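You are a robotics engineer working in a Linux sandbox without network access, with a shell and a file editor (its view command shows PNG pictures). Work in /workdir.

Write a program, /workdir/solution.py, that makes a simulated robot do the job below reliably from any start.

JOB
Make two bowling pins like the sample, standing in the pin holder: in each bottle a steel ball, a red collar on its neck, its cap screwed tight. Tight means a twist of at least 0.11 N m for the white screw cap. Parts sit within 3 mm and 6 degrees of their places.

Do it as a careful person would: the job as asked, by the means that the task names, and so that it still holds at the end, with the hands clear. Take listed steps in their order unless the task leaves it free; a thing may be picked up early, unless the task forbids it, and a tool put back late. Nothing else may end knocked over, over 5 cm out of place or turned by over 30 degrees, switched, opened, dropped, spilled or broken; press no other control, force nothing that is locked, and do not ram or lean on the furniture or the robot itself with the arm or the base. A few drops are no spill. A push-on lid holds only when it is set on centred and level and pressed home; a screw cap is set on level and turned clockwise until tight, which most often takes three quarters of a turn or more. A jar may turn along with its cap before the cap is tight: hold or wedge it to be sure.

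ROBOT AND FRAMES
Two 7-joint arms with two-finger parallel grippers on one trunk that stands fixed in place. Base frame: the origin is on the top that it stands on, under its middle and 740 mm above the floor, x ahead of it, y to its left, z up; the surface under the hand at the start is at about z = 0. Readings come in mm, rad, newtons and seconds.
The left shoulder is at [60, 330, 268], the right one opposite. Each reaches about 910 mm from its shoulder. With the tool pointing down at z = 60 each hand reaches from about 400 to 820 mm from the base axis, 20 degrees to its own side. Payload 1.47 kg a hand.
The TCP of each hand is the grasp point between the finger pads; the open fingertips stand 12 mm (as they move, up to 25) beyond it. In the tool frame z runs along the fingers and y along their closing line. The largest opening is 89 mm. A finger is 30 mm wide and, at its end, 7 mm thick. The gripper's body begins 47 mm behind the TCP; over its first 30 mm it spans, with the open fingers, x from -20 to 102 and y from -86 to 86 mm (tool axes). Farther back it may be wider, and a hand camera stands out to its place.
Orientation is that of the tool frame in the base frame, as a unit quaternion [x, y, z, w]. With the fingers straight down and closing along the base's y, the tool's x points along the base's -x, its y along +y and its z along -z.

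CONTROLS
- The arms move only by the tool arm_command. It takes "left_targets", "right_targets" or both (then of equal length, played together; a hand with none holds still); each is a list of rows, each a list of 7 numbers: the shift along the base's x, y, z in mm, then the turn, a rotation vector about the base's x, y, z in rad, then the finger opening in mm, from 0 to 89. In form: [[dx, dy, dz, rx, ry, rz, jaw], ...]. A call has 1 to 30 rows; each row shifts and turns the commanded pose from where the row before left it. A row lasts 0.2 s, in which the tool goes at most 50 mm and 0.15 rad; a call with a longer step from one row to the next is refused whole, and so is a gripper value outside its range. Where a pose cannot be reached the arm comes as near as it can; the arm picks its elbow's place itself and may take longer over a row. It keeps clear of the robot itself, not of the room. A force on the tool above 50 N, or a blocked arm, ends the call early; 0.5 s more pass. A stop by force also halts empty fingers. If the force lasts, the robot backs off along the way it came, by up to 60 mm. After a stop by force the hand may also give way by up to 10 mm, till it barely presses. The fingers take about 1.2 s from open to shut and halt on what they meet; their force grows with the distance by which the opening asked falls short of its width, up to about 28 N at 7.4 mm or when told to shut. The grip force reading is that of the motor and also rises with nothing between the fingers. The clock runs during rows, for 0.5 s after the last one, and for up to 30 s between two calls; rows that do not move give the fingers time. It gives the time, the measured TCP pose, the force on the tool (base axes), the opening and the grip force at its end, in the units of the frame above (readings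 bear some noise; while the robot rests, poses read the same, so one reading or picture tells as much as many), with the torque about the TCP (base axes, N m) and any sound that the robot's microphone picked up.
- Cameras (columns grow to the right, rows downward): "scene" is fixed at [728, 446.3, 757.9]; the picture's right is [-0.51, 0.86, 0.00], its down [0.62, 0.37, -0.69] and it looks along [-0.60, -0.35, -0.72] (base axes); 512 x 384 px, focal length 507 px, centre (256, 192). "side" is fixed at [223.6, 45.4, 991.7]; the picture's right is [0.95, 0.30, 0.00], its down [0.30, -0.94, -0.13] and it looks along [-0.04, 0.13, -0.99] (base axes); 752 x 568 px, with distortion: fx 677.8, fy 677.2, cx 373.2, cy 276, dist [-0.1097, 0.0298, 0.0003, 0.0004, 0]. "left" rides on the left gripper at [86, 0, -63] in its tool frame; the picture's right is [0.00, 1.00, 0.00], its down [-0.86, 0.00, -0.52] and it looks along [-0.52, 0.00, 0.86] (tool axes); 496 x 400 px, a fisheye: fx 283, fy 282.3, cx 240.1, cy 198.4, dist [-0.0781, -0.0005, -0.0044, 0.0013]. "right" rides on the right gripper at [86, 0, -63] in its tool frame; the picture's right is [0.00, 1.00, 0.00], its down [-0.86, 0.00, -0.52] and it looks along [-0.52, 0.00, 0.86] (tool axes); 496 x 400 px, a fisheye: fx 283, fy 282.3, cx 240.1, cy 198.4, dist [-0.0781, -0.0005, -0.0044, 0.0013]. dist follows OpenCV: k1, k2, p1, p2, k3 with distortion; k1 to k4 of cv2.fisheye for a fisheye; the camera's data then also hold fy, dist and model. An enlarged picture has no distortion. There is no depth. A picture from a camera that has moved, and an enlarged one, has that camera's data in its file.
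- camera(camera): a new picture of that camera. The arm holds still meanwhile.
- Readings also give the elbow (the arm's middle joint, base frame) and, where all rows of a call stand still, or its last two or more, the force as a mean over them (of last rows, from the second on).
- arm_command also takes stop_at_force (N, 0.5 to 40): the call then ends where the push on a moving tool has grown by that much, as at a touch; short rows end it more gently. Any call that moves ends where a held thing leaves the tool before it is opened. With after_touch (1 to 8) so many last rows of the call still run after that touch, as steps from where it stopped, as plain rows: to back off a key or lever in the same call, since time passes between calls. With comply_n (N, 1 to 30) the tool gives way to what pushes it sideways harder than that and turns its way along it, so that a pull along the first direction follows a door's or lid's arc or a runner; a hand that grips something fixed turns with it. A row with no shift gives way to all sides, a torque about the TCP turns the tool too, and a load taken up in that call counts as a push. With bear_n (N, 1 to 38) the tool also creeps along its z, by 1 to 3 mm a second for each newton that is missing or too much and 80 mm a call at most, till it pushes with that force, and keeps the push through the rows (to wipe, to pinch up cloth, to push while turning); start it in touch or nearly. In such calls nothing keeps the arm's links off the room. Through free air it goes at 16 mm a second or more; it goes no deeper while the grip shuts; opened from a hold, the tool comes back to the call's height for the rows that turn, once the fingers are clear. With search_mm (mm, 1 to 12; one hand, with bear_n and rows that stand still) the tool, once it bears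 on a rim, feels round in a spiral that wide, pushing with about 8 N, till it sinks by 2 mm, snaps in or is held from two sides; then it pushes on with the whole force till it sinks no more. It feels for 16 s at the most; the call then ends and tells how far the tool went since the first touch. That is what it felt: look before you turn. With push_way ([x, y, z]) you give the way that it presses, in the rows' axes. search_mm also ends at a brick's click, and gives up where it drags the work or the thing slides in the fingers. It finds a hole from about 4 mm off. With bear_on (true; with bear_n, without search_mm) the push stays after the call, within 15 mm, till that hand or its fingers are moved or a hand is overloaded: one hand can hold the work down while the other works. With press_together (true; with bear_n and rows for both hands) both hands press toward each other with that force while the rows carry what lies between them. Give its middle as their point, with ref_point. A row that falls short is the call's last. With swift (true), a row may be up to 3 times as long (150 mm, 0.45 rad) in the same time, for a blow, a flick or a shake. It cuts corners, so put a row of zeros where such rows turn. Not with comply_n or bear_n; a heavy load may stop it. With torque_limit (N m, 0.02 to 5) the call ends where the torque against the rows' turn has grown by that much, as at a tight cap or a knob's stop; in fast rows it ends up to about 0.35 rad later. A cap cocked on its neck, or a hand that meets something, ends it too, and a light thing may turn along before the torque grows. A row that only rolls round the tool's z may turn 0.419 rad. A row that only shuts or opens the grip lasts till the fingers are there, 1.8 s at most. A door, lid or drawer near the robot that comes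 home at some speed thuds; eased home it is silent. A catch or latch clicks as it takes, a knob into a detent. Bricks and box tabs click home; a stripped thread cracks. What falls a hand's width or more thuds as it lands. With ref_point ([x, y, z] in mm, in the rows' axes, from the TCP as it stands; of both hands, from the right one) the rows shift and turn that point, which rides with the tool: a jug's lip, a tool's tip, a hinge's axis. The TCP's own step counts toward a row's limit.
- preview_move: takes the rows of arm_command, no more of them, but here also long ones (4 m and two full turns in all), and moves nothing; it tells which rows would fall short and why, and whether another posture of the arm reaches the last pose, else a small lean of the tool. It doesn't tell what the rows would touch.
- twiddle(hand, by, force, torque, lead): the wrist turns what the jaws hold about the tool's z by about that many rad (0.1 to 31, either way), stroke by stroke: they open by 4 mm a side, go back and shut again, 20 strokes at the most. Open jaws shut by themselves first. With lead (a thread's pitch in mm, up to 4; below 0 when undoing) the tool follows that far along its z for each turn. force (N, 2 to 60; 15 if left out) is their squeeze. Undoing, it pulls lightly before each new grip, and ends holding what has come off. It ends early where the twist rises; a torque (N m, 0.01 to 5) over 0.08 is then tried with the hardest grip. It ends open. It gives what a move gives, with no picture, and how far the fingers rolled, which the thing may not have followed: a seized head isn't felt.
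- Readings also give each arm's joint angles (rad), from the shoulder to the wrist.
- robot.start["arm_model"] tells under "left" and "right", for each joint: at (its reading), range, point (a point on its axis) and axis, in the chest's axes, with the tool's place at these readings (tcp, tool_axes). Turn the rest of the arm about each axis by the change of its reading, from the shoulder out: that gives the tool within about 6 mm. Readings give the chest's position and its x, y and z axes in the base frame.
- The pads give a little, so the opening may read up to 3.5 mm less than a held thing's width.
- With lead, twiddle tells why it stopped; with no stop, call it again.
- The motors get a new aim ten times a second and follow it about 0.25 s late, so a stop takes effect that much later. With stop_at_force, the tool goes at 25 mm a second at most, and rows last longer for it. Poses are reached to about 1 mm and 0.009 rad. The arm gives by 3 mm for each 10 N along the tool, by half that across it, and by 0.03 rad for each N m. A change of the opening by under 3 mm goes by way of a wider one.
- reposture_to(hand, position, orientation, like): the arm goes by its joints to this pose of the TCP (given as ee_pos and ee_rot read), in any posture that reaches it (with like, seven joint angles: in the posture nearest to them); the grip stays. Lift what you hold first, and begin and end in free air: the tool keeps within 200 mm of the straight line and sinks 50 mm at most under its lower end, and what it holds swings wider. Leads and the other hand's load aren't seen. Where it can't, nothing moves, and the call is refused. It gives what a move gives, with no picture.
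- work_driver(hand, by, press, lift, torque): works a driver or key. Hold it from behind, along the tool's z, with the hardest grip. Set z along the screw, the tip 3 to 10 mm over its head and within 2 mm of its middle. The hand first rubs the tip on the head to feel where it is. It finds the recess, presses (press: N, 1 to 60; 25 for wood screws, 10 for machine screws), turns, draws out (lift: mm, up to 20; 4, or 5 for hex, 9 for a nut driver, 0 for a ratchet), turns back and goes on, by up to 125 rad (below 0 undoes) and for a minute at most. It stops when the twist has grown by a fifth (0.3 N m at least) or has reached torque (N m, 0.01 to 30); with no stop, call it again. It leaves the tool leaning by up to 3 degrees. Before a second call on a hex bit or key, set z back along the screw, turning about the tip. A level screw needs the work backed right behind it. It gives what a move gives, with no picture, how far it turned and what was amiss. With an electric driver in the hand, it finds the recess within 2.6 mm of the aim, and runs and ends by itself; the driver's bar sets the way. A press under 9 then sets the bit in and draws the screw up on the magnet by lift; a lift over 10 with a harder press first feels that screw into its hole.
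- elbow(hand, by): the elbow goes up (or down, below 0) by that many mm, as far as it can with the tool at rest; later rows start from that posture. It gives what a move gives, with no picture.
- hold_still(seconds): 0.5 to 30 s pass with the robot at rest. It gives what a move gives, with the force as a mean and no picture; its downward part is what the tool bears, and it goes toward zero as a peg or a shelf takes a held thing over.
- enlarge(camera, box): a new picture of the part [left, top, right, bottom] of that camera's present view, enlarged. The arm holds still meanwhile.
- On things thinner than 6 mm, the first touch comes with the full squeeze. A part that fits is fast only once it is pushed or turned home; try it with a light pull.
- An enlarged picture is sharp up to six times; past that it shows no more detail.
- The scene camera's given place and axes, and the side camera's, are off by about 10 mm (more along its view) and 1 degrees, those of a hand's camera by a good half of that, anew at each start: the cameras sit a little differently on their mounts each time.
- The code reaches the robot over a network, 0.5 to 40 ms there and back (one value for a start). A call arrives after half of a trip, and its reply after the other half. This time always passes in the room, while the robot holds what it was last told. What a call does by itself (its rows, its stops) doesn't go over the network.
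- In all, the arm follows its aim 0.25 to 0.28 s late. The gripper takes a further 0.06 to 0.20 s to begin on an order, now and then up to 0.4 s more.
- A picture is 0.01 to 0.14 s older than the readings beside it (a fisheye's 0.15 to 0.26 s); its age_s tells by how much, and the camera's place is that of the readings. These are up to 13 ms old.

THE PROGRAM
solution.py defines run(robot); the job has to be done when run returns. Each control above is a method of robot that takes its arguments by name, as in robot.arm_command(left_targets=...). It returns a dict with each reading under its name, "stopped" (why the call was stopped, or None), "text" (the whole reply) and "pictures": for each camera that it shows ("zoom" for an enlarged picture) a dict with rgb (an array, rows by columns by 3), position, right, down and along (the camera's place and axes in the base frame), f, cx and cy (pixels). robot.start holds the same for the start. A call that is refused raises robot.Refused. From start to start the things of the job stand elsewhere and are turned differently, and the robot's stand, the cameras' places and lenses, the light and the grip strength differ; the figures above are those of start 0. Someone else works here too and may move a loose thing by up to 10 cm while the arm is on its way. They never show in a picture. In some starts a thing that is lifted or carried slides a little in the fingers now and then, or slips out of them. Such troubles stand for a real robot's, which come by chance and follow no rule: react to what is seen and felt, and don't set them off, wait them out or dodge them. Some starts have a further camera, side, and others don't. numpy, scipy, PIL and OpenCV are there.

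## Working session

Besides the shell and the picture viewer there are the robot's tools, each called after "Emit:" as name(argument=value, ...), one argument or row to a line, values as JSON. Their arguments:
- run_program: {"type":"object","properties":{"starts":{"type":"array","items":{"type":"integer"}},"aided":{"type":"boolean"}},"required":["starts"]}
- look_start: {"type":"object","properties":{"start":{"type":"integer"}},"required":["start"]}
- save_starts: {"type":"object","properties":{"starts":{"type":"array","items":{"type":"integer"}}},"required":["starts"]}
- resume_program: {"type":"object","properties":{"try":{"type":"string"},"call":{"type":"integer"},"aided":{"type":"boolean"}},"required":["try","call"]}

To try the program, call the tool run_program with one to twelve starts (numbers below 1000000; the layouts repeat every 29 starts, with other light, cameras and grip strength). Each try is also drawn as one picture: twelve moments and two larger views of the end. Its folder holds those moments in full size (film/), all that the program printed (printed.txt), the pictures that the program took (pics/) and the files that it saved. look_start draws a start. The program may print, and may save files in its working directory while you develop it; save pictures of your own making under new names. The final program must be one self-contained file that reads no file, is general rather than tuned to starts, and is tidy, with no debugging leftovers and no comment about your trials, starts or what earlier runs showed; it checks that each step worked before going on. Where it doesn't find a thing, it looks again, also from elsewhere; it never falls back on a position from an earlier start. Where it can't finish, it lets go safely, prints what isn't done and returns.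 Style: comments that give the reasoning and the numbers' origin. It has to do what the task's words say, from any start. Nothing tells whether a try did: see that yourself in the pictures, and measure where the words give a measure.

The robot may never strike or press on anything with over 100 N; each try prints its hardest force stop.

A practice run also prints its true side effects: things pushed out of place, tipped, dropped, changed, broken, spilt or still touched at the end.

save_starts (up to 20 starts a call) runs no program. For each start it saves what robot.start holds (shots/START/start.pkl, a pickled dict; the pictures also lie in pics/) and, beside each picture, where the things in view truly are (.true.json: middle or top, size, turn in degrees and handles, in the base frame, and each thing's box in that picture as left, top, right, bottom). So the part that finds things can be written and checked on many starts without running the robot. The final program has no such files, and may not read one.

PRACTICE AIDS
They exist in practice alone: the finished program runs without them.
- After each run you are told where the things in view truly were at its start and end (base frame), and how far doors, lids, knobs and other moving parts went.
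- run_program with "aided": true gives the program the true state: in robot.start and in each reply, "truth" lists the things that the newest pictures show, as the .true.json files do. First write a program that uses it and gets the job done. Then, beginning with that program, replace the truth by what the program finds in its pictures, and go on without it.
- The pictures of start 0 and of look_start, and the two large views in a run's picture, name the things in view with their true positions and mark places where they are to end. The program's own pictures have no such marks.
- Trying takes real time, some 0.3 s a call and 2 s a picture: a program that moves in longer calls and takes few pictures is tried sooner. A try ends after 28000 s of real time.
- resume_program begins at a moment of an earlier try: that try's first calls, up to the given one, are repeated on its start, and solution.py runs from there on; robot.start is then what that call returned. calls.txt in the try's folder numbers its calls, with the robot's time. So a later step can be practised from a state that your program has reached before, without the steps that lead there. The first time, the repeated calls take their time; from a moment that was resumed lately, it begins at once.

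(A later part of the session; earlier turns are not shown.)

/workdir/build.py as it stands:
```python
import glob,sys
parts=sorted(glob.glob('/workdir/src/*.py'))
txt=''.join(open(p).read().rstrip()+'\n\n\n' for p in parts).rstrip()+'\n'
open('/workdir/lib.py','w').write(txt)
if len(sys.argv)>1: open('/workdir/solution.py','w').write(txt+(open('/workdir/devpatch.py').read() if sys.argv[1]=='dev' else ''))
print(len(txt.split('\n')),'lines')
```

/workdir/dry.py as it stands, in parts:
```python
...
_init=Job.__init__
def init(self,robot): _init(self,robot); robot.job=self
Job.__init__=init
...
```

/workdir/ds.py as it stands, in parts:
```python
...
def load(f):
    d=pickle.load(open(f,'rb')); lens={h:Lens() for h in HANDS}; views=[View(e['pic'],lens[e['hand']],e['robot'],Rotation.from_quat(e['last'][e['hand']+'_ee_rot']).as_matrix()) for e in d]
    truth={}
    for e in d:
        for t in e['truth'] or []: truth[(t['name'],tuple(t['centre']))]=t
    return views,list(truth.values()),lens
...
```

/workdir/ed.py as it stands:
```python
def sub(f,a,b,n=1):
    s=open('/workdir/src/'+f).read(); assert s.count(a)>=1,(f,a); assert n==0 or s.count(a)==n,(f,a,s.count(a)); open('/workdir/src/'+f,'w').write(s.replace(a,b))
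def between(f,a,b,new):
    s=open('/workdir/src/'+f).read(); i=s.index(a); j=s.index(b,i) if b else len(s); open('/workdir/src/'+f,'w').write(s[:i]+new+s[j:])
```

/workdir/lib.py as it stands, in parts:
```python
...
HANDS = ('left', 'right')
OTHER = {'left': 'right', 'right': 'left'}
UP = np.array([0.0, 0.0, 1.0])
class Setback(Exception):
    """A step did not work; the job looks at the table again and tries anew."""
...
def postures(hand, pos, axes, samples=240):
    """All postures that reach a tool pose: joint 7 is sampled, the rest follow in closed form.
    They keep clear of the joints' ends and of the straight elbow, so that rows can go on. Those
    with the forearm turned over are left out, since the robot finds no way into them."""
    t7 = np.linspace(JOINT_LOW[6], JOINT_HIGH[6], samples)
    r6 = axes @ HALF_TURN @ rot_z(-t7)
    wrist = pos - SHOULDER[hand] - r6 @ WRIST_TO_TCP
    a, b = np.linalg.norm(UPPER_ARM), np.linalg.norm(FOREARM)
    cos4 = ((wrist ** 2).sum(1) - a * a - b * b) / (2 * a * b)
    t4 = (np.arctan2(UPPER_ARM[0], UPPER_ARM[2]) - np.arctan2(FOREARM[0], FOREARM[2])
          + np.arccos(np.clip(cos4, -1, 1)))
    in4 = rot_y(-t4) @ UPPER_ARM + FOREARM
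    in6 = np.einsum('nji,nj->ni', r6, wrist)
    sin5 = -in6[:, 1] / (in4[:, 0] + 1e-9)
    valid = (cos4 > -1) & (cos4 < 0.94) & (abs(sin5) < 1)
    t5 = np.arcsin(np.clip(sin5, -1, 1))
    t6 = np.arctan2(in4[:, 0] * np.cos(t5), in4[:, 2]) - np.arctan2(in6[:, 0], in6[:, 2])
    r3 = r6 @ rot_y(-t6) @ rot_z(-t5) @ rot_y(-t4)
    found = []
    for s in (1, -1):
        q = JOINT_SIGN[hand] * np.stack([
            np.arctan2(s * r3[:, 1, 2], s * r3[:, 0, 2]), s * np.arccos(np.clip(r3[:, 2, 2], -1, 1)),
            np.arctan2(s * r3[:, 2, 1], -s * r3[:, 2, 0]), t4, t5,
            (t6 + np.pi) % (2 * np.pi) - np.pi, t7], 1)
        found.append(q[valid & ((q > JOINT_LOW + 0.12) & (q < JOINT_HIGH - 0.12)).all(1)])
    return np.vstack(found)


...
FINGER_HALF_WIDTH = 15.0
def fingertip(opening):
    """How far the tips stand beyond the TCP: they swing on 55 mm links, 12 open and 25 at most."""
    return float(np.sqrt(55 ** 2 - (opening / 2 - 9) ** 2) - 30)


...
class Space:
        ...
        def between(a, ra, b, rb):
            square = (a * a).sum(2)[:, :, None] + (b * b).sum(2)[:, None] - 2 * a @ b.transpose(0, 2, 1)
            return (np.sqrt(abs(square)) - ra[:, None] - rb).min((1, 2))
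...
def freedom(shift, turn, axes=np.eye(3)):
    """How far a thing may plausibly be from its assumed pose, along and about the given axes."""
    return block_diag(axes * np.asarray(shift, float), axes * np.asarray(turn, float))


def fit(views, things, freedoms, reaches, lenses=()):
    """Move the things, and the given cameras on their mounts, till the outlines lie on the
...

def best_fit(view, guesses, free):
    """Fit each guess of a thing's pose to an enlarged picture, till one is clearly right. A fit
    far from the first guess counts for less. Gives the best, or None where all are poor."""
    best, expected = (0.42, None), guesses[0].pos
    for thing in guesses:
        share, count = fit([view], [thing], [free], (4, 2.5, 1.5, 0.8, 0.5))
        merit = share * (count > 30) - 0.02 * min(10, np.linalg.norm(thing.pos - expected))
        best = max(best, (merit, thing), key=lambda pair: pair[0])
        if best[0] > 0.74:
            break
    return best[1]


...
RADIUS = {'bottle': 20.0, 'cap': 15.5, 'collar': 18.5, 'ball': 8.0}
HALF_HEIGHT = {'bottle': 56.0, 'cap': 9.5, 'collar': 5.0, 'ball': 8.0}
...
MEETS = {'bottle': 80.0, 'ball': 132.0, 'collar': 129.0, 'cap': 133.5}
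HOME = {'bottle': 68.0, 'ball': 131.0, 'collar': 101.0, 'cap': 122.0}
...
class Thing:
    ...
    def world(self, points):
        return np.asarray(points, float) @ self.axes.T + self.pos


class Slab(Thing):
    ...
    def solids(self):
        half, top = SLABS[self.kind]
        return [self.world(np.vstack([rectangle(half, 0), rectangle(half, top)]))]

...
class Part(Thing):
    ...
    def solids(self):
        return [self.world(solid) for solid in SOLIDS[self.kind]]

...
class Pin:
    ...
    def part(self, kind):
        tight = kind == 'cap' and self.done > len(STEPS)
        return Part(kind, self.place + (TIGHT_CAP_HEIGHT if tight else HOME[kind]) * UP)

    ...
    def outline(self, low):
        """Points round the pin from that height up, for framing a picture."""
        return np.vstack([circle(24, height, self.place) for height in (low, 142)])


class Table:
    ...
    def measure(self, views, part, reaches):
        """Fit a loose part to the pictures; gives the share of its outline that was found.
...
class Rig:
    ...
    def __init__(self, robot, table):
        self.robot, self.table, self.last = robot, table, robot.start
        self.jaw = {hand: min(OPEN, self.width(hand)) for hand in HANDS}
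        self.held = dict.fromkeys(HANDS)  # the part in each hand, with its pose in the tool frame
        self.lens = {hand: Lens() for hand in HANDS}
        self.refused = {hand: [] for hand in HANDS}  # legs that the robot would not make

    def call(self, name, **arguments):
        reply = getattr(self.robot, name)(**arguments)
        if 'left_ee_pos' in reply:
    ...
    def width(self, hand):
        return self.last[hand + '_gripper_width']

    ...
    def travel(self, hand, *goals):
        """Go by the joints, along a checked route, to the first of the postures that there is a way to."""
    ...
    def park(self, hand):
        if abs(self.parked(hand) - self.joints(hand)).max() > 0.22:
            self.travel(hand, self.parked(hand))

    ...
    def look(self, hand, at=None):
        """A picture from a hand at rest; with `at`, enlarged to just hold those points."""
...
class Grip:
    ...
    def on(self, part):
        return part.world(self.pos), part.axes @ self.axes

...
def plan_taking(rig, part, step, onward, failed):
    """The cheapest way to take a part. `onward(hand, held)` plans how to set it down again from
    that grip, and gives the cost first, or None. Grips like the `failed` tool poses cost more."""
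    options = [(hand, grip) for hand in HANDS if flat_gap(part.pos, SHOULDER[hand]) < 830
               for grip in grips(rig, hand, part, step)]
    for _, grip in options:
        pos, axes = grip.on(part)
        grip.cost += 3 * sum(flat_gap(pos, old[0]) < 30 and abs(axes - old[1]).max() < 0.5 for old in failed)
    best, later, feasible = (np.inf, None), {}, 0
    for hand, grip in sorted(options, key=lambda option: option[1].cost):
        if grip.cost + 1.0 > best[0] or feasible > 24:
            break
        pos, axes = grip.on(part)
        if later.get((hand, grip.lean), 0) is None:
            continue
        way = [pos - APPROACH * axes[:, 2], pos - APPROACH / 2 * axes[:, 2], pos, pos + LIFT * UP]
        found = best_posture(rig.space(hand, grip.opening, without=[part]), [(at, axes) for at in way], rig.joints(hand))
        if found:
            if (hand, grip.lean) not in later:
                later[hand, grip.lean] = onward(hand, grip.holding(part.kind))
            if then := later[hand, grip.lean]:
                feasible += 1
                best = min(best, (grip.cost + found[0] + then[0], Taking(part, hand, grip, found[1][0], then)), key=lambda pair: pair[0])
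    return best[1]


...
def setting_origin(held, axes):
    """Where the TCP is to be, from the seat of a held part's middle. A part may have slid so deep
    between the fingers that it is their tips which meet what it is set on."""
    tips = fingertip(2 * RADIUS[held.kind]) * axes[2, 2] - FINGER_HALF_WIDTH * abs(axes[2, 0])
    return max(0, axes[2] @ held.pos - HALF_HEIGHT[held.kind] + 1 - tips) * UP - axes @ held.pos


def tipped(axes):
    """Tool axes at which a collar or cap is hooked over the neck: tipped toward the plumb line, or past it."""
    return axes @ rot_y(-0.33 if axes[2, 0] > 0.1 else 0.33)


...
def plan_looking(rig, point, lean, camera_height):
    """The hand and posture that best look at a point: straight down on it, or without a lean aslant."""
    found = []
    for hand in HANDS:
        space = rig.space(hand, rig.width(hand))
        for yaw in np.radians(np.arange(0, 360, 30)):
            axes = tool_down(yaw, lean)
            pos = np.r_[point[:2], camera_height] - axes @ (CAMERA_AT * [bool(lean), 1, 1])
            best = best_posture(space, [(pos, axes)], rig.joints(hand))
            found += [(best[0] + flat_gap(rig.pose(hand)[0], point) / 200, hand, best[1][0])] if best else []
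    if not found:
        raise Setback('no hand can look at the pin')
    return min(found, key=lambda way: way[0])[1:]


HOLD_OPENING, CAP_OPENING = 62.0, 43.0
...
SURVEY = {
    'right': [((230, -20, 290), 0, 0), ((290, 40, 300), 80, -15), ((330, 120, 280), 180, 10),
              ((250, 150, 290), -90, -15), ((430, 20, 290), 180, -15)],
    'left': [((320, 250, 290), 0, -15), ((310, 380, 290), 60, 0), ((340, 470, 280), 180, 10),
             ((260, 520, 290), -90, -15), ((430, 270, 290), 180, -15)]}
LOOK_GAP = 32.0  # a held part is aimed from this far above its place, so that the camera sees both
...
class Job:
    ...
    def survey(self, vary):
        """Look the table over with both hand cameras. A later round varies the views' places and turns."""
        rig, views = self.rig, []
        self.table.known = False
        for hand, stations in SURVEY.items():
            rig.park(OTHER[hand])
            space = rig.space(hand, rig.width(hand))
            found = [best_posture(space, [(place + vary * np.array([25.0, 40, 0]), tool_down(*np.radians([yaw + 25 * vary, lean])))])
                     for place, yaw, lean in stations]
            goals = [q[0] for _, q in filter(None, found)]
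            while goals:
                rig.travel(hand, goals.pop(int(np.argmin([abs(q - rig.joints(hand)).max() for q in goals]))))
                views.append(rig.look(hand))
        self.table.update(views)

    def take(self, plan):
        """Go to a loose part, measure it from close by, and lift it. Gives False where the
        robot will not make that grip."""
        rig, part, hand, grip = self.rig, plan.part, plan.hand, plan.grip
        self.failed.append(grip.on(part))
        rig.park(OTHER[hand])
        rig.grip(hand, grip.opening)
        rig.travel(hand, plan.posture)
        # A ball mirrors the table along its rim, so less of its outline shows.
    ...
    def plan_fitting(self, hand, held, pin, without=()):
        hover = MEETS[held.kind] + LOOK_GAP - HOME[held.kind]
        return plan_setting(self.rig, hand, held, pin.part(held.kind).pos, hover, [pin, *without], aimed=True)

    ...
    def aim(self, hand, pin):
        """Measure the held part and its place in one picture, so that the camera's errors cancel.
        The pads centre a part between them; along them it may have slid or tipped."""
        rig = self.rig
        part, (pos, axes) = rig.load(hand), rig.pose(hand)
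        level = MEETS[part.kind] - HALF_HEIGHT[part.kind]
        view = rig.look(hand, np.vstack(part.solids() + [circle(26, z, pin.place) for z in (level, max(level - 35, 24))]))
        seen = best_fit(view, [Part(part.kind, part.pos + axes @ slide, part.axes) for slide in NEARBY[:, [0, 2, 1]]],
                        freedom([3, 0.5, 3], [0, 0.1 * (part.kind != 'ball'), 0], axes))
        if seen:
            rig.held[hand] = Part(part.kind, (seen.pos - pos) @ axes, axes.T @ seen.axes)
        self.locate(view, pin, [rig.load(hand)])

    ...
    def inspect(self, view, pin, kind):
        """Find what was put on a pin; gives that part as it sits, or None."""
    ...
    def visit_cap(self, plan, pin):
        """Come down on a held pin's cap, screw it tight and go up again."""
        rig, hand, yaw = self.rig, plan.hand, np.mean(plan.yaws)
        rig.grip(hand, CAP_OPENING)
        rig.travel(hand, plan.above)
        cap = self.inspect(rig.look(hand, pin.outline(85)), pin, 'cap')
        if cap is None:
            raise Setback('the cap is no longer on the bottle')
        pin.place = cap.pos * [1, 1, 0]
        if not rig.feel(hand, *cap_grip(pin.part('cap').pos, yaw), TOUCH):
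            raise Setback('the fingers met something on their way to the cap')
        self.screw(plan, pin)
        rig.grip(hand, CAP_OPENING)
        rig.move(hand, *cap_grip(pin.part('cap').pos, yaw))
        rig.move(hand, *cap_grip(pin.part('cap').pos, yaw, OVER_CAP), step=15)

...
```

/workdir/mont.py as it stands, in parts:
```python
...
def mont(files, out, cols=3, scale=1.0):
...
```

```bash
cd /workdir && cat > /tmp/e.py <<'EOF'
from ed import *
sub('c_camera.py','''    far from the first guess counts for less. Gives the best, or None where all are poor."""
    best, expected = (0.42, None), guesses[0].pos
    for thing in guesses:
        share, count = fit([view], [thing], [free], (4, 2.5, 1.5, 0.8, 0.5))
        merit = share * (count > 30) - 0.02 * min(10, np.linalg.norm(thing.pos - expected))
''','''    far from the first guess, or with less of its outline in sight, counts for less. Gives the
    best, or None where all are poor."""
    best, expected, most = (0.42, None), guesses[0].pos, 30
    for thing in guesses:
        share, count = fit([view], [thing], [free], (4, 2.5, 1.5, 0.8, 0.5))
        most = max(most, count) if thing is guesses[0] else most
        merit = share * (count > 30) * min(1, count / most) - 0.02 * min(10, np.linalg.norm(thing.pos - expected))
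''')
sub('c_camera.py','''


def best_fit''','''

def best_fit''') if '\n\n\n\ndef best_fit' in open('src/c_camera.py').read() else None
sub('g_job.py','''freedom([3, 0.5, 3], [0, 0.1 * (part.kind != 'ball'), 0], axes))''','''freedom([3, 0.5, 3], [0, 0, 0] if part.kind == 'ball' else [0.02, 0.1, 0], axes))''')
sub('g_job.py','''        The pads centre a part between them; along them it may have slid or tipped."""''','''        The pads centre a part between them to a degree or so; along them it may have slid or tipped."""''')
sub('f_plan.py','''    tips = fingertip(2 * RADIUS[held.kind]) * axes[2, 2] - FINGER_HALF_WIDTH * abs(axes[2, 0])
    return max(0, axes[2] @ held.pos - HALF_HEIGHT[held.kind] + 1 - tips) * UP - axes @ held.pos
''','''    foot = axes @ held.world([0, 0, -HALF_HEIGHT[held.kind]])
    tips = fingertip(2 * RADIUS[held.kind]) * axes[2, 2] - FINGER_HALF_WIDTH * abs(axes[2, 0])
    return (max(0, foot[2] + 1 - tips) - HALF_HEIGHT[held.kind]) * UP - foot
''')
EOF
python3 /tmp/e.py; python3 build.py; grep -n -B3 "def best_fit" lib.py; ls -d runs/*_start133; python3 - <<'EOF'
import glob,cv2,numpy as np,mont
r=sorted(glob.glob('/workdir/runs/*_start133'))[-1]
f=sorted(glob.glob(r+'/pics/*.png')); print([x.split('/')[-1] for x in f[:12]])
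ims=[cv2.resize(cv2.imread(x),(330,266)) for x in f[:8]]
print([ (int(i.mean()),int(i.std())) for i in ims]); mont.mont(ims,'/workdir/v/m.png',4)
# how bright are the hand cameras over all starts seen
a=[]
for x in glob.glob('/workdir/shots/*/pics/*_[lr][ei][fg]*.png'):
    i=cv2.imread(x); a.append((round(float((i.min(2)>250).mean()),2),int(i.mean()),x.split('/')[3]))
a.sort(); print(len(a),a[-6:]); print(sorted(a,key=lambda r:r[1])[:4])
EOF
```

```text
1826 lines
607-    return float(np.mean(usable & (abs(misses + rows @ step) < np.maximum(1, 2 * scales)))), len(misses)
608-
609-
610:def best_fit(view, guesses, free):
runs/041_start133
['000_left.png', '000_right.png', '000_scene.png', '000_side.png', '003_right.png', '006_right.png', '008_right.png', '011_right.png', '013_right.png', '017_left.png', '020_left.png', '022_left.png']
[(144, 58), (245, 39), (140, 53), (122, 52), (245, 39), (245, 39), (245, 38), (245, 38)]
236 [(0.02, 138, '1064'), (0.02, 141, '1036'), (0.02, 145, '1036'), (0.03, 144, '1023'), (0.03, 150, '30'), (0.73, 245, '133')]
[(0.0, 82, '1050'), (0.0, 83, '58'), (0.0, 85, '15'), (0.0, 92, '1016')]
```

View /workdir/v/m.png

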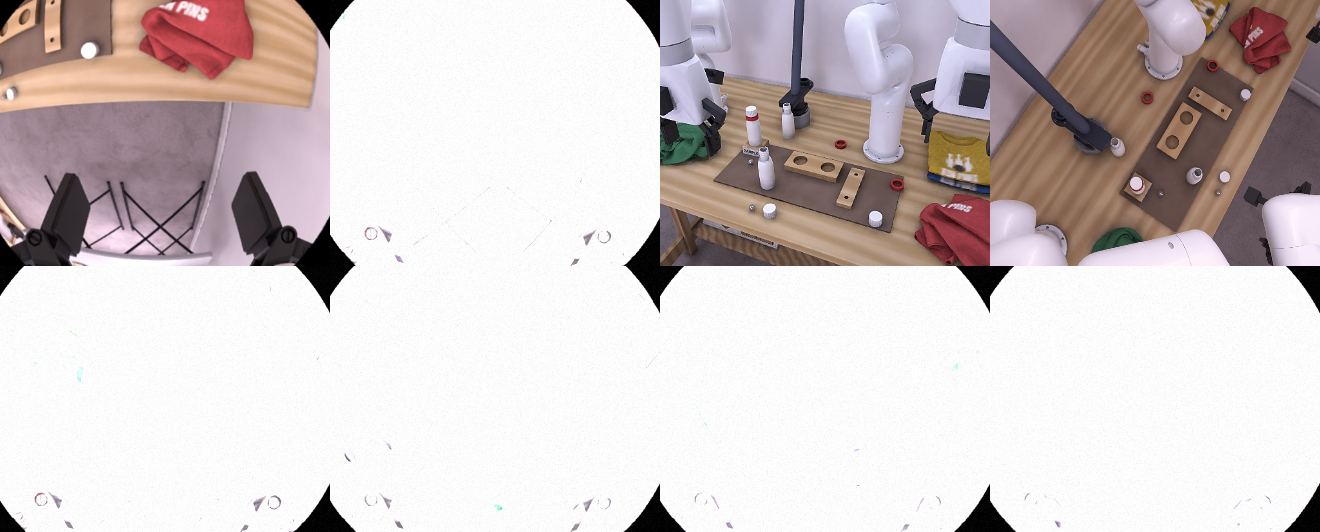

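```bash
cd /workdir && cat > /tmp/e.py <<'EOF'
from ed import *
sub('e_rig.py','''        self.refused = {hand: [] for hand in HANDS}  # legs that the robot would not make
''','''        self.refused = {hand: [] for hand in HANDS}  # legs that the robot would not make
        # A hand whose camera shows nothing but glare only passes parts over and turns the caps.
        self.seeing = [hand for hand in HANDS if np.median(robot.start['pictures'][hand]['rgb']) < 240]
''')
sub('g_job.py','''        for hand, stations in SURVEY.items():
            rig.park(OTHER[hand])
''','''        for side, stations in SURVEY.items():
            hand = side if side in rig.seeing else OTHER[side]
            rig.park(OTHER[hand])
''')
between('g_job.py','''    def take(self, plan):''','''        pos, axes = grip.on(part)
        if not rig.reaches''','''    def look_closely(self, hand, part):
        """Measure a loose part again from close by. A ball mirrors the table along its rim, so
        less of its outline shows, and it takes an enlarged picture to place it."""
        if self.table.measure([self.rig.look(hand)], part, (6, 4, 3, 2)) < (0.25 if part.kind == 'ball' else 0.45):
            raise Setback(f'the {part.kind} is no longer where it was seen')
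        if part.kind == 'ball':
            view = self.rig.look(hand, part.solids()[0])
            part.pos = (best_fit(view, [Part('ball', part.pos)], freedom([3, 3, 0], [0, 0, 0])) or part).pos

    def take(self, plan):
        """Go to a loose part and lift it. Gives False where the robot will not make that grip."""
        rig, part, hand, grip = self.rig, plan.part, plan.hand, plan.grip
        self.failed.append(grip.on(part))
        rig.park(OTHER[hand])
        rig.grip(hand, grip.opening)
        rig.travel(hand, plan.posture)
        if hand in rig.seeing:
            self.look_closely(hand, part)
''')
sub('g_job.py','''        hover = MEETS[held.kind] + LOOK_GAP - HOME[held.kind]
''','''        if hand not in self.rig.seeing:
            return None
        hover = MEETS[held.kind] + LOOK_GAP - HOME[held.kind]
''')
sub('g_job.py','''        cap = self.inspect(rig.look(hand, pin.outline(85)), pin, 'cap')
        if cap is None:
            raise Setback('the cap is no longer on the bottle')
        pin.place = cap.pos * [1, 1, 0]
''','''        if hand in rig.seeing:
            cap = self.inspect(rig.look(hand, pin.outline(85)), pin, 'cap')
            if cap is None:
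                raise Setback('the cap is no longer on the bottle')
            pin.place = cap.pos * [1, 1, 0]
''')
sub('f_plan.py','''    found = []
    for hand in HANDS:
        space = rig.space(hand, rig.width(hand))''','''    found = []
    for hand in rig.seeing:
        space = rig.space(hand, rig.width(hand))''')
sub('f_plan.py','''        for hand in HANDS:
            other, space, tops = OTHER[hand], rig.space(hand, CAP_OPENING, without=[pin]), []
''','''        for other in rig.seeing:
            hand = OTHER[other]
            space, tops = rig.space(hand, CAP_OPENING, without=[pin]), []
''')
EOF
python3 /tmp/e.py; python3 build.py; sed -n '/def look_closely/,/def clasp/p' lib.py; sed -i 's/^def init(self,robot): _init(self,robot); robot.job=self/def init(self,robot): _init(self,robot); robot.job=self; self.rig.seeing=os.environ.get("SEE","left right").split()/' dry.py; cat dryall.sh; (SEE=left timeout 500 python3 dry.py 17 0 3 12 8 20 > /tmp/a.txt 2>&1 & SEE=right timeout 500 python3 dry.py 17 0 3 12 8 20 > /tmp/b.txt 2>&1; wait); uniq /tmp/a.txt | cut -c1-130; echo; uniq /tmp/b.txt | cut -c1-130
```

```text
1837 lines
    def look_closely(self, hand, part):
        """Measure a loose part again from close by. A ball mirrors the table along its rim, so
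        less of its outline shows, and it takes an enlarged picture to place it."""
        if self.table.measure([self.rig.look(hand)], part, (6, 4, 3, 2)) < (0.25 if part.kind == 'ball' else 0.45):
            raise Setback(f'the {part.kind} is no longer where it was seen')
        if part.kind == 'ball':
            view = self.rig.look(hand, part.solids()[0])
            part.pos = (best_fit(view, [Part('ball', part.pos)], freedom([3, 3, 0], [0, 0, 0])) or part).pos

    def take(self, plan):
        """Go to a loose part and lift it. Gives False where the robot will not make that grip."""
        rig, part, hand, grip = self.rig, plan.part, plan.hand, plan.grip
        self.failed.append(grip.on(part))
        rig.park(OTHER[hand])
        rig.grip(hand, grip.opening)
        rig.travel(hand, plan.posture)
        if hand in rig.seeing:
            self.look_closely(hand, part)
        pos, axes = grip.on(part)
        if not rig.reaches(hand, pos - axes[:, 2]):
            return False
        rig.move(hand, pos - (50 if part.kind != 'bottle' else 70) * axes[:, 2], axes)
        if not rig.feel(hand, pos - 2 * axes[:, 2], axes, TOUCH):
            raise Setback(f'the fingers met something on their way to the {part.kind}')
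        rig.align(hand, pos, 0.9)
        held = grip.holding(part.kind)
        held.pos += (pos - rig.pose(hand)[0]) @ axes * [1, 0, 1]
        self.clasp(hand, part.kind)
        rig.held[hand] = held
        self.table.loose.remove(part)
        rig.feel(hand, pos + LIFT * UP, None, 15)
        self.failed.pop()
        rig.move(hand, pos - APPROACH * axes[:, 2])
        return True

    def clasp(self, hand, kind):
(OMP_NUM_THREADS=1 python3 dry.py ${1:-$(seq 0 2 28)} > /tmp/d0.txt 2>&1 &  OMP_NUM_THREADS=1 python3 dry.py ${2:-$(seq 1 2 28)} > /tmp/d1.txt 2>&1; wait); cat /tmp/d0.txt /tmp/d1.txt | tr '\n' ' ' | sed "s/Both pins are made./ok/g; s/'//g; s/  */ /g; s/{rep: //g; s/, arm: /+/g; s/, pic: [0-9]*}//g" | cut -c1-1200
17: Both pins are made.
     {'rep': 43, 'arm': 195, 'pic': 40} 20s
0: Both pins are made.
     {'rep': 45, 'arm': 196, 'pic': 40} 20s
3: Both pins are made.
     {'rep': 45, 'arm': 192, 'pic': 40} 18s
12: Both pins are made.
     {'rep': 44, 'arm': 204, 'pic': 40} 21s
8: Both pins are made.
     {'rep': 42, 'arm': 197, 'pic': 40} 22s
20: Both pins are made.
     {'rep': 46, 'arm': 194, 'pic': 40} 19s

17: Both pins are made.
     {'rep': 39, 'arm': 192, 'pic': 35} 16s
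0:    short right [375.14 174.79 106.43]
Both pins are made.
     {'rep': 40, 'arm': 196, 'pic': 35} 15s
3:    short right [320.49 152.96 104.55]
Both pins are made.
     {'rep': 39, 'arm': 189, 'pic': 35} 23s
12:    aside ball
   aside collar
Setback: the hands cannot both get at the pin
Not done for one pin: tighten the cap
     {'rep': 80, 'arm': 202, 'pic': 55} 38s
8:    aside bottle
   short right [375.14 174.79 106.43]
Both pins are made.
     {'rep': 43, 'arm': 208, 'pic': 36} 18s
20:    short right [320.49 152.96 104.55]
Both pins are made.
     {'rep': 41, 'arm': 191, 'pic': 35} 15s
```

```bash
cd /workdir && bash dryall.sh "0 12 8 15" "11 28 3 20"; python3 build.py dev
```

```text
0: ok 47+195 21s 12: ok 52+202 24s 8: ok 51+196 20s 15: ok 46+190 22s 11: ok 61+193 23s 28: ok 53+200 23s 3: ok 48+189 23s 20: ok 48+191 22s 
1837 lines
```

Emit:
run_program(
  starts=[133,179,185,186,187,188,189,190,191,192,193,194],
  aided=true,
)

```text
start 133: the program ran to its end; ended at 519 s after 327 calls; force stops 0; side effects: none; picture: runs/049_start133/film.png
truly, at the start (base frame, mm): empty white bottle middle [324.0, 66.0, 62.0], turned 96.0 degrees; steel ball middle [266.0, -24.0, 14.0], turned 33.0 degrees; red collar middle [80.0, 196.0, 5.0], turned 126.0 degrees; empty white bottle middle [90.0, 14.0, 56.0], turned -37.0 degrees; steel ball middle [411.0, 69.0, 8.0], turned -140.0 degrees; red collar middle [208.0, 399.0, 11.0], turned 166.0 degrees; white screw cap middle [405.0, 117.0, 10.0], turned -138.0 degrees; white screw cap middle [344.0, 370.0, 16.0], turned 54.0 degrees; red t-shirt middle [298.0, 580.0, 22.0]; pin work board middle [260.0, 160.0, 73.0], turned 90.0 degrees; pin holder middle [220.0, 160.0, 15.0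], turned 90.0 degrees
truly, at the end (base frame, mm): empty white bottle middle [217.0, 203.0, 68.0], turned 73.0 degrees; steel ball middle [220.0, 119.0, 24.0], turned -121.0 degrees; red collar middle [221.0, 118.0, 101.0], turned 142.0 degrees; empty white bottle middle [220.0, 119.0, 68.0], turned -38.0 degrees; steel ball middle [217.0, 203.0, 24.0], turned -131.0 degrees; red collar middle [217.0, 203.0, 101.0], turned 135.0 degrees; white screw cap middle [220.0, 119.0, 118.0], turned 33.0 degrees; white screw cap middle [217.0, 203.0, 118.0], turned 157.0 degrees; red t-shirt middle [298.0, 580.0, 22.0]; green long-sleeved shirt middle [269.0, -251.0, 26.0]
Both pins are made.

start 179: the program ran to its end; ended at 533 s after 331 calls; force stops 0; side effects: none; picture: runs/049_start179/film.png
truly, at the start (base frame, mm): empty white bottle middle [115.0, -15.0, 56.0], turned 172.0 degrees; steel ball middle [426.0, 150.0, 8.0], turned 86.0 degrees; red collar middle [387.0, 196.0, 11.0], turned -71.0 degrees; empty white bottle middle [281.0, 38.0, 62.0], turned 103.0 degrees; steel ball middle [238.0, 388.0, 14.0], turned 85.0 degrees; red collar middle [143.0, 205.0, 5.0], turned 58.0 degrees; white screw cap middle [408.0, -45.0, 16.0], turned -158.0 degrees; white screw cap middle [452.0, 200.0, 10.0], turned 84.0 degrees; red t-shirt middle [348.0, 580.0, 22.0]; pin work board middle [310.0, 160.0, 73.0], turned 90.0 degrees; green long-sleeved shirt middle [319.0, -251.0, 26.0]; pin holder middle [270.0, 160.0, 15.0], turned 90.0 degrees; folded t-shirt middle [89.0, 550.0, 31.0], turned 91.0 degrees; folded t-shirt middle [90.0, 558.0, 10.0], turned 89.0 degrees
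truly, at the end (base frame, mm): empty white bottle middle [272.0, 117.0, 68.0], turned 173.0 degrees; steel ball middle [272.0, 117.0, 24.0], turned 28.0 degrees; red collar middle [272.0, 117.0, 101.0], turned -61.0 degrees; empty white bottle middle [270.0, 202.0, 68.0], turned 117.0 degrees; steel ball middle [270.0, 202.0, 24.0], turned 83.0 degrees; red collar middle [269.0, 201.0, 101.0], turned 46.0 degrees; white screw cap middle [272.0, 117.0, 118.0], turned 76.0 degrees; white screw cap middle [270.0, 202.0, 118.0], turned -58.0 degrees; red t-shirt middle [348.0, 580.0, 22.0]; green long-sleeved shirt middle [319.0, -251.0, 26.0]; folded t-shirt middle [89.0, 550.0, 31.0], turned 91.0 degrees; folded t-shirt middle [90.0, 558.0, 10.0], turned 89.0 degrees
Both pins are made.

start 185: the program ran to its end; ended at 648 s after 378 calls; force stops 0; side effects: none; picture: runs/049_start185/film.png
truly, at the start (base frame, mm): empty white bottle middle [297.0, 453.0, 62.0], turned -17.0 degrees; steel ball middle [152.0, 372.0, 8.0], turned 150.0 degrees; red collar middle [343.0, 231.0, 11.0], turned 118.0 degrees; empty white bottle middle [407.0, 147.0, 56.0], turned -24.0 degrees; steel ball middle [112.0, 215.0, 8.0], turned -26.0 degrees; red collar middle [386.0, 412.0, 5.0], turned 20.0 degrees; white screw cap middle [372.0, 56.0, 13.0], turned -56.0 degrees; white screw cap middle [421.0, 319.0, 10.0], turned -44.0 degrees; red t-shirt middle [298.0, 680.0, 22.0]; pin work board middle [260.0, 260.0, 73.0], turned 90.0 degrees; green long-sleeved shirt middle [269.0, -151.0, 26.0]; pin holder middle [220.0, 260.0, 15.0], turned 90.0 degrees
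truly, at the end (base frame, mm): empty white bottle middle [224.0, 305.0, 68.0], turned -64.0 degrees; steel ball middle [224.0, 305.0, 24.0], turned -53.0 degrees; red collar middle [225.0, 218.0, 101.0], turned 154.0 degrees; empty white bottle middle [224.0, 219.0, 68.0], turned 19.0 degrees; steel ball middle [224.0, 219.0, 24.0], turned 2.0 degrees; red collar middle [224.0, 306.0, 101.0], turned -99.0 degrees; white screw cap middle [224.0, 219.0, 118.0], turned -99.0 degrees; white screw cap middle [224.0, 305.0, 118.0], turned 134.0 degrees; red t-shirt middle [298.0, 680.0, 22.0]; green long-sleeved shirt middle [269.0, -151.0, 26.0]
Setback: the right hand did not get hold of the cap
Both pins are made.

start 186: the program ran to its end; ended at 576 s after 349 calls; force stops 0; side effects: none; picture: runs/049_start186/film.png
truly, at the start (base frame, mm): empty white bottle middle [117.0, 112.0, 56.0], turned -165.0 degrees; steel ball middle [225.0, 475.0, 14.0], turned 85.0 degrees; red collar middle [31.0, 464.0, 5.0], turned -146.0 degrees; empty white bottle middle [84.0, 216.0, 56.0], turned -154.0 degrees; steel ball middle [258.0, 584.0, 8.0], turned 2.0 degrees; red collar middle [113.0, 407.0, 5.0], turned -95.0 degrees; white screw cap middle [379.0, 388.0, 10.0], turned 10.0 degrees; white screw cap middle [326.0, 239.0, 16.0], turned 13.0 degrees; folded t-shirt middle [39.0, 700.0, 31.0], turned 91.0 degrees; folded t-shirt middle [39.0, 708.0, 10.0], turned 89.0 degrees; green long-sleeved shirt middle [269.0, -101.0, 26.0]; red t-shirt middle [298.0, 730.0, 22.0]; pin work board middle [260.0, 310.0, 73.0], turned 90.0 degrees; pin holder middle [220.0, 310.0, 15.0], turned 90.0 degrees
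truly, at the end (base frame, mm): empty white bottle middle [220.0, 271.0, 68.0], turned -169.0 degrees; steel ball middle [220.0, 271.0, 24.0], turned 97.0 degrees; red collar middle [220.0, 356.0, 101.0], turned 87.0 degrees; empty white bottle middle [219.0, 356.0, 68.0], turned -158.0 degrees; steel ball middle [219.0, 356.0, 24.0], turned 114.0 degrees; red collar middle [220.0, 271.0, 101.0], turned -113.0 degrees; white screw cap middle [219.0, 356.0, 118.0], turned 159.0 degrees; white screw cap middle [220.0, 271.0, 118.0], turned -75.0 degrees; red t-shirt middle [298.0, 730.0, 22.0]; green long-sleeved shirt middle [269.0, -101.0, 26.0]
Both pins are made.

start 187: the program ran to its end; ended at 549 s after 338 calls; force stops 0; side effects: none; picture: runs/049_start187/film.png
truly, at the start (base frame, mm): empty white bottle middle [125.0, 244.0, 56.0], turned -2.0 degrees; steel ball middle [180.0, 396.0, 14.0], turned -6.0 degrees; red collar middle [325.0, 261.0, 11.0], turned -86.0 degrees; empty white bottle middle [405.0, 236.0, 56.0], turned -67.0 degrees; steel ball middle [265.0, 391.0, 14.0], turned 143.0 degrees; red collar middle [300.0, 492.0, 5.0], turned 9.0 degrees; white screw cap middle [307.0, -15.0, 16.0], turned 66.0 degrees; white screw cap middle [108.0, 56.0, 10.0], turned -124.0 degrees; folded t-shirt middle [39.0, 600.0, 31.0], turned 91.0 degrees; folded t-shirt middle [40.0, 608.0, 10.0], turned 89.0 degrees; green long-sleeved shirt middle [269.0, -201.0, 26.0]; pin work board middle [260.0, 210.0, 73.0], turned 90.0 degrees; red t-shirt middle [298.0, 630.0, 22.0]; pin holder middle [220.0, 210.0, 15.0], turned 90.0 degrees
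truly, at the end (base frame, mm): empty white bottle middle [221.0, 255.0, 68.0], turned 71.0 degrees; steel ball middle [221.0, 255.0, 24.0], turned 36.0 degrees; red collar middle [223.0, 168.0, 101.0], turned -49.0 degrees; empty white bottle middle [223.0, 169.0, 68.0], turned -85.0 degrees; steel ball middle [223.0, 169.0, 24.0], turned 55.0 degrees; red collar middle [222.0, 256.0, 101.0], turned 11.0 degrees; white screw cap middle [223.0, 169.0, 118.0], turned -76.0 degrees; white screw cap middle [221.0, 255.0, 118.0], turned 57.0 degrees; red t-shirt middle [298.0, 630.0, 22.0]; green long-sleeved shirt middle [269.0, -201.0, 26.0]
Both pins are made.

start 188: the program ran to its end; ended at 534 s after 334 calls; force stops 0; side effects: none; picture: runs/049_start188/film.png
truly, at the start (base frame, mm): empty white bottle middle [374.0, 332.0, 62.0], turned -148.0 degrees; steel ball middle [159.0, 452.0, 8.0], turned -56.0 degrees; red collar middle [275.0, 536.0, 5.0], turned -40.0 degrees; empty white bottle middle [135.0, 155.0, 56.0], turned -85.0 degrees; steel ball middle [165.0, 497.0, 8.0], turned -79.0 degrees; red collar middle [449.0, 358.0, 5.0], turned -78.0 degrees; white screw cap middle [400.0, 187.0, 16.0], turned -103.0 degrees; white screw cap middle [399.0, 249.0, 16.0], turned -141.0 degrees; folded t-shirt middle [89.0, 650.0, 31.0], turned 91.0 degrees; folded t-shirt middle [89.0, 658.0, 10.0], turned 89.0 degrees; pin work board middle [310.0, 260.0, 73.0], turned 90.0 degrees; green long-sleeved shirt middle [319.0, -151.0, 26.0]; pin holder middle [270.0, 260.0, 15.0], turned 90.0 degrees; red t-shirt middle [348.0, 680.0, 22.0]
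truly, at the end (base frame, mm): empty white bottle middle [274.0, 302.0, 68.0], turned -169.0 degrees; steel ball middle [273.0, 217.0, 24.0], turned -175.0 degrees; red collar middle [274.0, 303.0, 101.0], turned -115.0 degrees; empty white bottle middle [273.0, 217.0, 68.0], turned -95.0 degrees; steel ball middle [274.0, 302.0, 24.0], turned 146.0 degrees; red collar middle [274.0, 217.0, 101.0], turned -103.0 degrees; white screw cap middle [273.0, 216.0, 118.0], turned 95.0 degrees; white screw cap middle [274.0, 302.0, 118.0], turned 108.0 degrees; red t-shirt middle [348.0, 680.0, 22.0]; green long-sleeved shirt middle [319.0, -151.0, 26.0]; folded t-shirt middle [89.0, 650.0, 31.0], turned 91.0 degrees; folded t-shirt middle [89.0, 658.0, 10.0], turned 89.0 degrees
Both pins are made.

start 189: the program ran to its end; ended at 528 s after 323 calls; force stops 0; side effects: none; picture: runs/049_start189/film.png
truly, at the start (base frame, mm): empty white bottle middle [106.0, 67.0, 56.0], turned 92.0 degrees; steel ball middle [389.0, 32.0, 8.0], turned 152.0 degrees; red collar middle [30.0, 232.0, 5.0], turned 56.0 degrees; empty white bottle middle [103.0, 137.0, 56.0], turned -86.0 degrees; steel ball middle [299.0, 120.0, 14.0], turned -171.0 degrees; red collar middle [234.0, 285.0, 11.0], turned 110.0 degrees; white screw cap middle [350.0, 119.0, 16.0], turned -129.0 degrees; white screw cap middle [320.0, -84.0, 16.0], turned -123.0 degrees; pin work board middle [260.0, 110.0, 73.0], turned 90.0 degrees; pin holder middle [220.0, 110.0, 15.0], turned 90.0 degrees; red t-shirt middle [298.0, 530.0, 22.0]; green long-sleeved shirt middle [269.0, -301.0, 26.0]
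truly, at the end (base frame, mm): empty white bottle middle [221.0, 68.0, 68.0], turned 117.0 degrees; steel ball middle [221.0, 68.0, 24.0], turned 153.0 degrees; red collar middle [220.0, 68.0, 101.0], turned -4.0 degrees; empty white bottle middle [221.0, 154.0, 68.0], turned -117.0 degrees; steel ball middle [221.0, 154.0, 24.0], turned -166.0 degrees; red collar middle [222.0, 153.0, 101.0], turned 110.0 degrees; white screw cap middle [221.0, 154.0, 118.0], turned 119.0 degrees; white screw cap middle [221.0, 68.0, 118.0], turned 92.0 degrees; red t-shirt middle [298.0, 530.0, 22.0]; green long-sleeved shirt middle [269.0, -301.0, 26.0]
Both pins are made.

start 190: the program ran to its end; ended at 530 s after 339 calls; force stops 0; side effects: none; picture: runs/049_start190/film.png
truly, at the start (base frame, mm): empty white bottle middle [404.0, 86.0, 62.0], turned 154.0 degrees; steel ball middle [408.0, 297.0, 14.0], turned -27.0 degrees; red collar middle [377.0, 206.0, 11.0], turned 5.0 degrees; empty white bottle middle [466.0, 263.0, 56.0], turned 118.0 degrees; steel ball middle [455.0, 149.0, 8.0], turned -122.0 degrees; red collar middle [204.0, 331.0, 10.0], turned -82.0 degrees; white screw cap middle [408.0, 382.0, 16.0], turned 48.0 degrees; white screw cap middle [303.0, 68.0, 16.0], turned -28.0 degrees; red t-shirt middle [348.0, 630.0, 22.0]; pin work board middle [310.0, 210.0, 73.0], turned 90.0 degrees; green long-sleeved shirt middle [319.0, -201.0, 26.0]; pin holder middle [270.0, 210.0, 15.0], turned 90.0 degrees; folded t-shirt middle [89.0, 600.0, 31.0], turned 91.0 degrees; folded t-shirt middle [90.0, 608.0, 10.0], turned 89.0 degrees
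truly, at the end (base frame, mm): empty white bottle middle [274.0, 169.0, 68.0], turned 154.0 degrees; steel ball middle [268.0, 255.0, 24.0], turned -144.0 degrees; red collar middle [274.0, 168.0, 101.0], turned -19.0 degrees; empty white bottle middle [268.0, 255.0, 68.0], turned 115.0 degrees; steel ball middle [274.0, 169.0, 24.0], turned -61.0 degrees; red collar middle [268.0, 255.0, 101.0], turned -77.0 degrees; white screw cap middle [268.0, 255.0, 118.0], turned 155.0 degrees; white screw cap middle [274.0, 169.0, 118.0], turned 174.0 degrees; red t-shirt middle [348.0, 630.0, 22.0]; green long-sleeved shirt middle [319.0, -201.0, 26.0]; folded t-shirt middle [89.0, 600.0, 31.0], turned 91.0 degrees; folded t-shirt middle [90.0, 608.0, 10.0], turned 89.0 degrees
Both pins are made.

start 191: the program ran to its end; ended at 527 s after 320 calls; force stops 0; side effects: none; picture: runs/049_start191/film.png
truly, at the start (base frame, mm): empty white bottle middle [324.0, 66.0, 62.0], turned 96.0 degrees; steel ball middle [266.0, -24.0, 14.0], turned 33.0 degrees; red collar middle [80.0, 196.0, 5.0], turned 126.0 degrees; empty white bottle middle [90.0, 14.0, 56.0], turned -37.0 degrees; steel ball middle [411.0, 69.0, 8.0], turned -140.0 degrees; red collar middle [208.0, 399.0, 11.0], turned 166.0 degrees; white screw cap middle [405.0, 117.0, 10.0], turned -138.0 degrees; white screw cap middle [344.0, 370.0, 16.0], turned 54.0 degrees; red t-shirt middle [298.0, 580.0, 22.0]; pin work board middle [260.0, 160.0, 73.0], turned 90.0 degrees; pin holder middle [220.0, 160.0, 15.0], turned 90.0 degrees
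truly, at the end (base frame, mm): empty white bottle middle [218.0, 203.0, 68.0], turned 139.0 degrees; steel ball middle [218.0, 118.0, 24.0], turned 82.0 degrees; red collar middle [218.0, 118.0, 101.0], turned 91.0 degrees; empty white bottle middle [218.0, 118.0, 68.0], turned -66.0 degrees; steel ball middle [218.0, 203.0, 24.0], turned -107.0 degrees; red collar middle [218.0, 203.0, 101.0], turned -113.0 degrees; white screw cap middle [218.0, 118.0, 118.0], turned 80.0 degrees; white screw cap middle [218.0, 203.0, 118.0], turned 169.0 degrees; red t-shirt middle [298.0, 580.0, 22.0]; green long-sleeved shirt middle [269.0, -251.0, 26.0]
Both pins are made.

start 192: the program ran to its end; ended at 533 s after 325 calls; force stops 0; side effects: none; picture: runs/049_start192/film.png
truly, at the start (base frame, mm): empty white bottle middle [354.0, -48.0, 62.0], turned -18.0 degrees; steel ball middle [408.0, 234.0, 14.0], turned 167.0 degrees; red collar middle [156.0, 265.0, 5.0], turned 79.0 degrees; empty white bottle middle [376.0, 337.0, 62.0], turned 131.0 degrees; steel ball middle [175.0, 78.0, 8.0], turned -137.0 degrees; red collar middle [465.0, 246.0, 5.0], turned 52.0 degrees; white screw cap middle [449.0, 102.0, 10.0], turned -90.0 degrees; white screw cap middle [220.0, 279.0, 16.0], turned 1.0 degrees; red t-shirt middle [348.0, 580.0, 22.0]; pin work board middle [310.0, 160.0, 73.0], turned 90.0 degrees; green long-sleeved shirt middle [319.0, -251.0, 26.0]; pin holder middle [270.0, 160.0, 15.0], turned 90.0 degrees; folded t-shirt middle [89.0, 550.0, 31.0], turned 91.0 degrees
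truly, at the end (base frame, mm): empty white bottle middle [270.0, 117.0, 68.0], turned 30.0 degrees; steel ball middle [269.0, 203.0, 24.0], turned -151.0 degrees; red collar middle [268.0, 203.0, 101.0], turned 79.0 degrees; empty white bottle middle [269.0, 203.0, 68.0], turned 122.0 degrees; steel ball middle [270.0, 117.0, 24.0], turned -113.0 degrees; red collar middle [270.0, 116.0, 101.0], turned 52.0 degrees; white screw cap middle [270.0, 117.0, 118.0], turned 105.0 degrees; white screw cap middle [269.0, 203.0, 118.0], turned 179.0 degrees; red t-shirt middle [348.0, 580.0, 22.0]; green long-sleeved shirt middle [319.0, -251.0, 26.0]; folded t-shirt middle [89.0, 550.0, 31.0], turned 91.0 degrees; folded t-shirt middle [90.0, 558.0, 10.0], turned 89.0 degrees
Both pins are made.

start 193: the program ran to its end; ended at 550 s after 339 calls; force stops 0; side effects: none; picture: runs/049_start193/film.png
truly, at the start (base frame, mm): empty white bottle middle [341.0, 136.0, 62.0], turned 26.0 degrees; steel ball middle [132.0, 44.0, 8.0], turned 49.0 degrees; red collar middle [110.0, 234.0, 5.0], turned -30.0 degrees; empty white bottle middle [392.0, 253.0, 56.0], turned -177.0 degrees; steel ball middle [381.0, 73.0, 8.0], turned -82.0 degrees; red collar middle [372.0, 375.0, 9.0], turned 160.0 degrees; white screw cap middle [352.0, 309.0, 16.0], turned 164.0 degrees; white screw cap middle [286.0, 270.0, 16.0], turned -91.0 degrees; red t-shirt middle [298.0, 630.0, 22.0]; pin work board middle [260.0, 210.0, 73.0], turned 90.0 degrees; pin holder middle [220.0, 210.0, 15.0], turned 90.0 degrees; green long-sleeved shirt middle [269.0, -201.0, 26.0]
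truly, at the end (base frame, mm): empty white bottle middle [222.0, 169.0, 68.0], turned 29.0 degrees; steel ball middle [222.0, 169.0, 24.0], turned 32.0 degrees; red collar middle [222.0, 169.0, 101.0], turned -17.0 degrees; empty white bottle middle [222.0, 256.0, 68.0], turned -150.0 degrees; steel ball middle [222.0, 256.0, 24.0], turned -13.0 degrees; red collar middle [223.0, 256.0, 101.0], turned -43.0 degrees; white screw cap middle [222.0, 256.0, 118.0], turned 76.0 degrees; white screw cap middle [222.0, 169.0, 118.0], turned 117.0 degrees; red t-shirt middle [298.0, 630.0, 22.0]; green long-sleeved shirt middle [269.0, -201.0, 26.0]
Both pins are made.

start 194: the program ran to its end; ended at 526 s after 328 calls; force stops 0; side effects: none; picture: runs/049_start194/film.png
truly, at the start (base frame, mm): empty white bottle middle [428.0, 40.0, 19.0], turned -77.0 degrees; steel ball middle [84.0, 135.0, 8.0], turned -62.0 degrees; red collar middle [294.0, 336.0, 11.0], turned 37.0 degrees; empty white bottle middle [415.0, -88.0, 56.0], turned -164.0 degrees; steel ball middle [148.0, -6.0, 8.0], turned -75.0 degrees; red collar middle [57.0, 134.0, 5.0], turned 159.0 degrees; white screw cap middle [140.0, 187.0, 10.0], turned -33.0 degrees; white screw cap middle [402.0, 82.0, 10.0], turned -37.0 degrees; red t-shirt middle [298.0, 530.0, 22.0]; pin work board middle [260.0, 110.0, 73.0], turned 90.0 degrees; pin holder middle [220.0, 110.0, 15.0], turned 90.0 degrees
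truly, at the end (base frame, mm): empty white bottle middle [218.0, 153.0, 68.0], turned 33.0 degrees; steel ball middle [218.0, 153.0, 24.0], turned 54.0 degrees; red collar middle [217.0, 154.0, 101.0], turned 69.0 degrees; empty white bottle middle [219.0, 68.0, 68.0], turned -164.0 degrees; steel ball middle [219.0, 68.0, 24.0], turned 30.0 degrees; red collar middle [218.0, 69.0, 101.0], turned 159.0 degrees; white screw cap middle [218.0, 153.0, 118.0], turned 125.0 degrees; white screw cap middle [219.0, 68.0, 118.0], turned 150.0 degrees; red t-shirt middle [298.0, 530.0, 22.0]; green long-sleeved shirt middle [269.0, -301.0, 26.0]
Both pins are made.
```

```bash
cd /workdir && cat > t56.py <<'EOF'
# twist at the end of screwing (each wrist alone), and where the pins get shifted
from ds import *
import re
for run in sorted(glob.glob('runs/%s_*'%sys.argv[1])):
    Q=pickle.load(open(run+'/readings.pkl','rb')); out=[]
    for i,r in enumerate(Q[:-1]):
        if 'ref_point' in r['args'] and not any('ref_point' in q['args'] for q in Q[i+1:i+9]):
            h='left' if 'left_targets' in r['args'] else 'right'; o=OTHER[h]
            last=Q[i-2:i+1]; place=np.array(Q[i-1][h+'_ee_pos'])+r['args']['ref_point']
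            f=lambda q,hh:q[hh+'_ft_torque'][2]+np.cross(np.array(q[hh+'_ee_pos'])-place,q.get(hh+'_mean force',q[hh+'_force']))[2]/1000
            out.append('%s %s / %s'%(h[0],[round(float(f(q,h)),2) for q in last],[round(float(-f(q,o)),2) for q in last]))
    print(run[5:],' | '.join(out))
EOF
python3 t56.py 049; python3 - <<'EOF'
from PIL import Image
im=Image.open('/workdir/runs/048_start179/film.png'); print(im.size)
EOF
ls runs/048_start179 runs/048_start179/film
```

```text
049_start133 r [0.15, 0.18, 0.18] / [0.14, 0.15, 0.18] | r [0.13, 0.15, 0.19] / [0.15, 0.19, 0.2]
049_start179 l [0.16, 0.15, 0.21] / [0.14, 0.17, 0.23] | r [0.13, 0.16, 0.17] / [0.16, 0.14, 0.19]
049_start185 l [0.13, 0.18, 0.17] / [0.12, 0.14, 0.17] | r [0.14, 0.14, 0.18] / [0.15, 0.21, 0.18]
049_start186 r [0.16, 0.18, 0.23] / [0.13, 0.14, 0.12] | r [0.15, 0.16, 0.19] / [0.18, 0.19, 0.23]
049_start187 r [0.14, 0.16, 0.19] / [0.13, 0.14, 0.16] | r [0.15, 0.16, 0.18] / [0.12, 0.18, 0.21]
049_start188 r [0.14, 0.14, 0.14] / [0.15, 0.19, 0.15] | r [0.13, 0.16, 0.22] / [0.18, 0.18, 0.2]
049_start189 l [0.16, 0.2, 0.18] / [0.16, 0.16, 0.19] | r [0.11, 0.15, 0.15] / [0.13, 0.17, 0.19]
049_start190 r [0.18, 0.15, 0.19] / [0.16, 0.16, 0.12] | r [0.14, 0.14, 0.22] / [0.11, 0.18, 0.17]
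049_start191 r [0.16, 0.16, 0.18] / [0.14, 0.13, 0.14] | r [0.16, 0.16, 0.21] / [0.12, 0.13, 0.18]
049_start192 l [0.16, 0.14, 0.17] / [0.16, 0.16, 0.18] | r [0.13, 0.18, 0.18] / [0.14, 0.14, 0.19]
049_start193 r [0.14, 0.12, 0.16] / [0.19, 0.19, 0.22] | l [0.15, 0.14, 0.18] / [0.12, 0.16, 0.19]
049_start194 l [0.13, 0.15, 0.2] / [0.17, 0.15, 0.2] | l [0.13, 0.14, 0.18] / [0.13, 0.16, 0.2]
(1280, 1000)
runs/048_start179:
calls.txt
film
film.png
fits.pkl
log.txt
pics
printed.txt
readings.pkl
solution.py
views

runs/048_start179/film:
00_0s.png
01_23s.png
02_76s.png
03_100s.png
04_126s.png
05_176s.png
06_226s.png
07_326s.png
08_405s.png
09_499s.png
10_687s.png
11_743s.png
```

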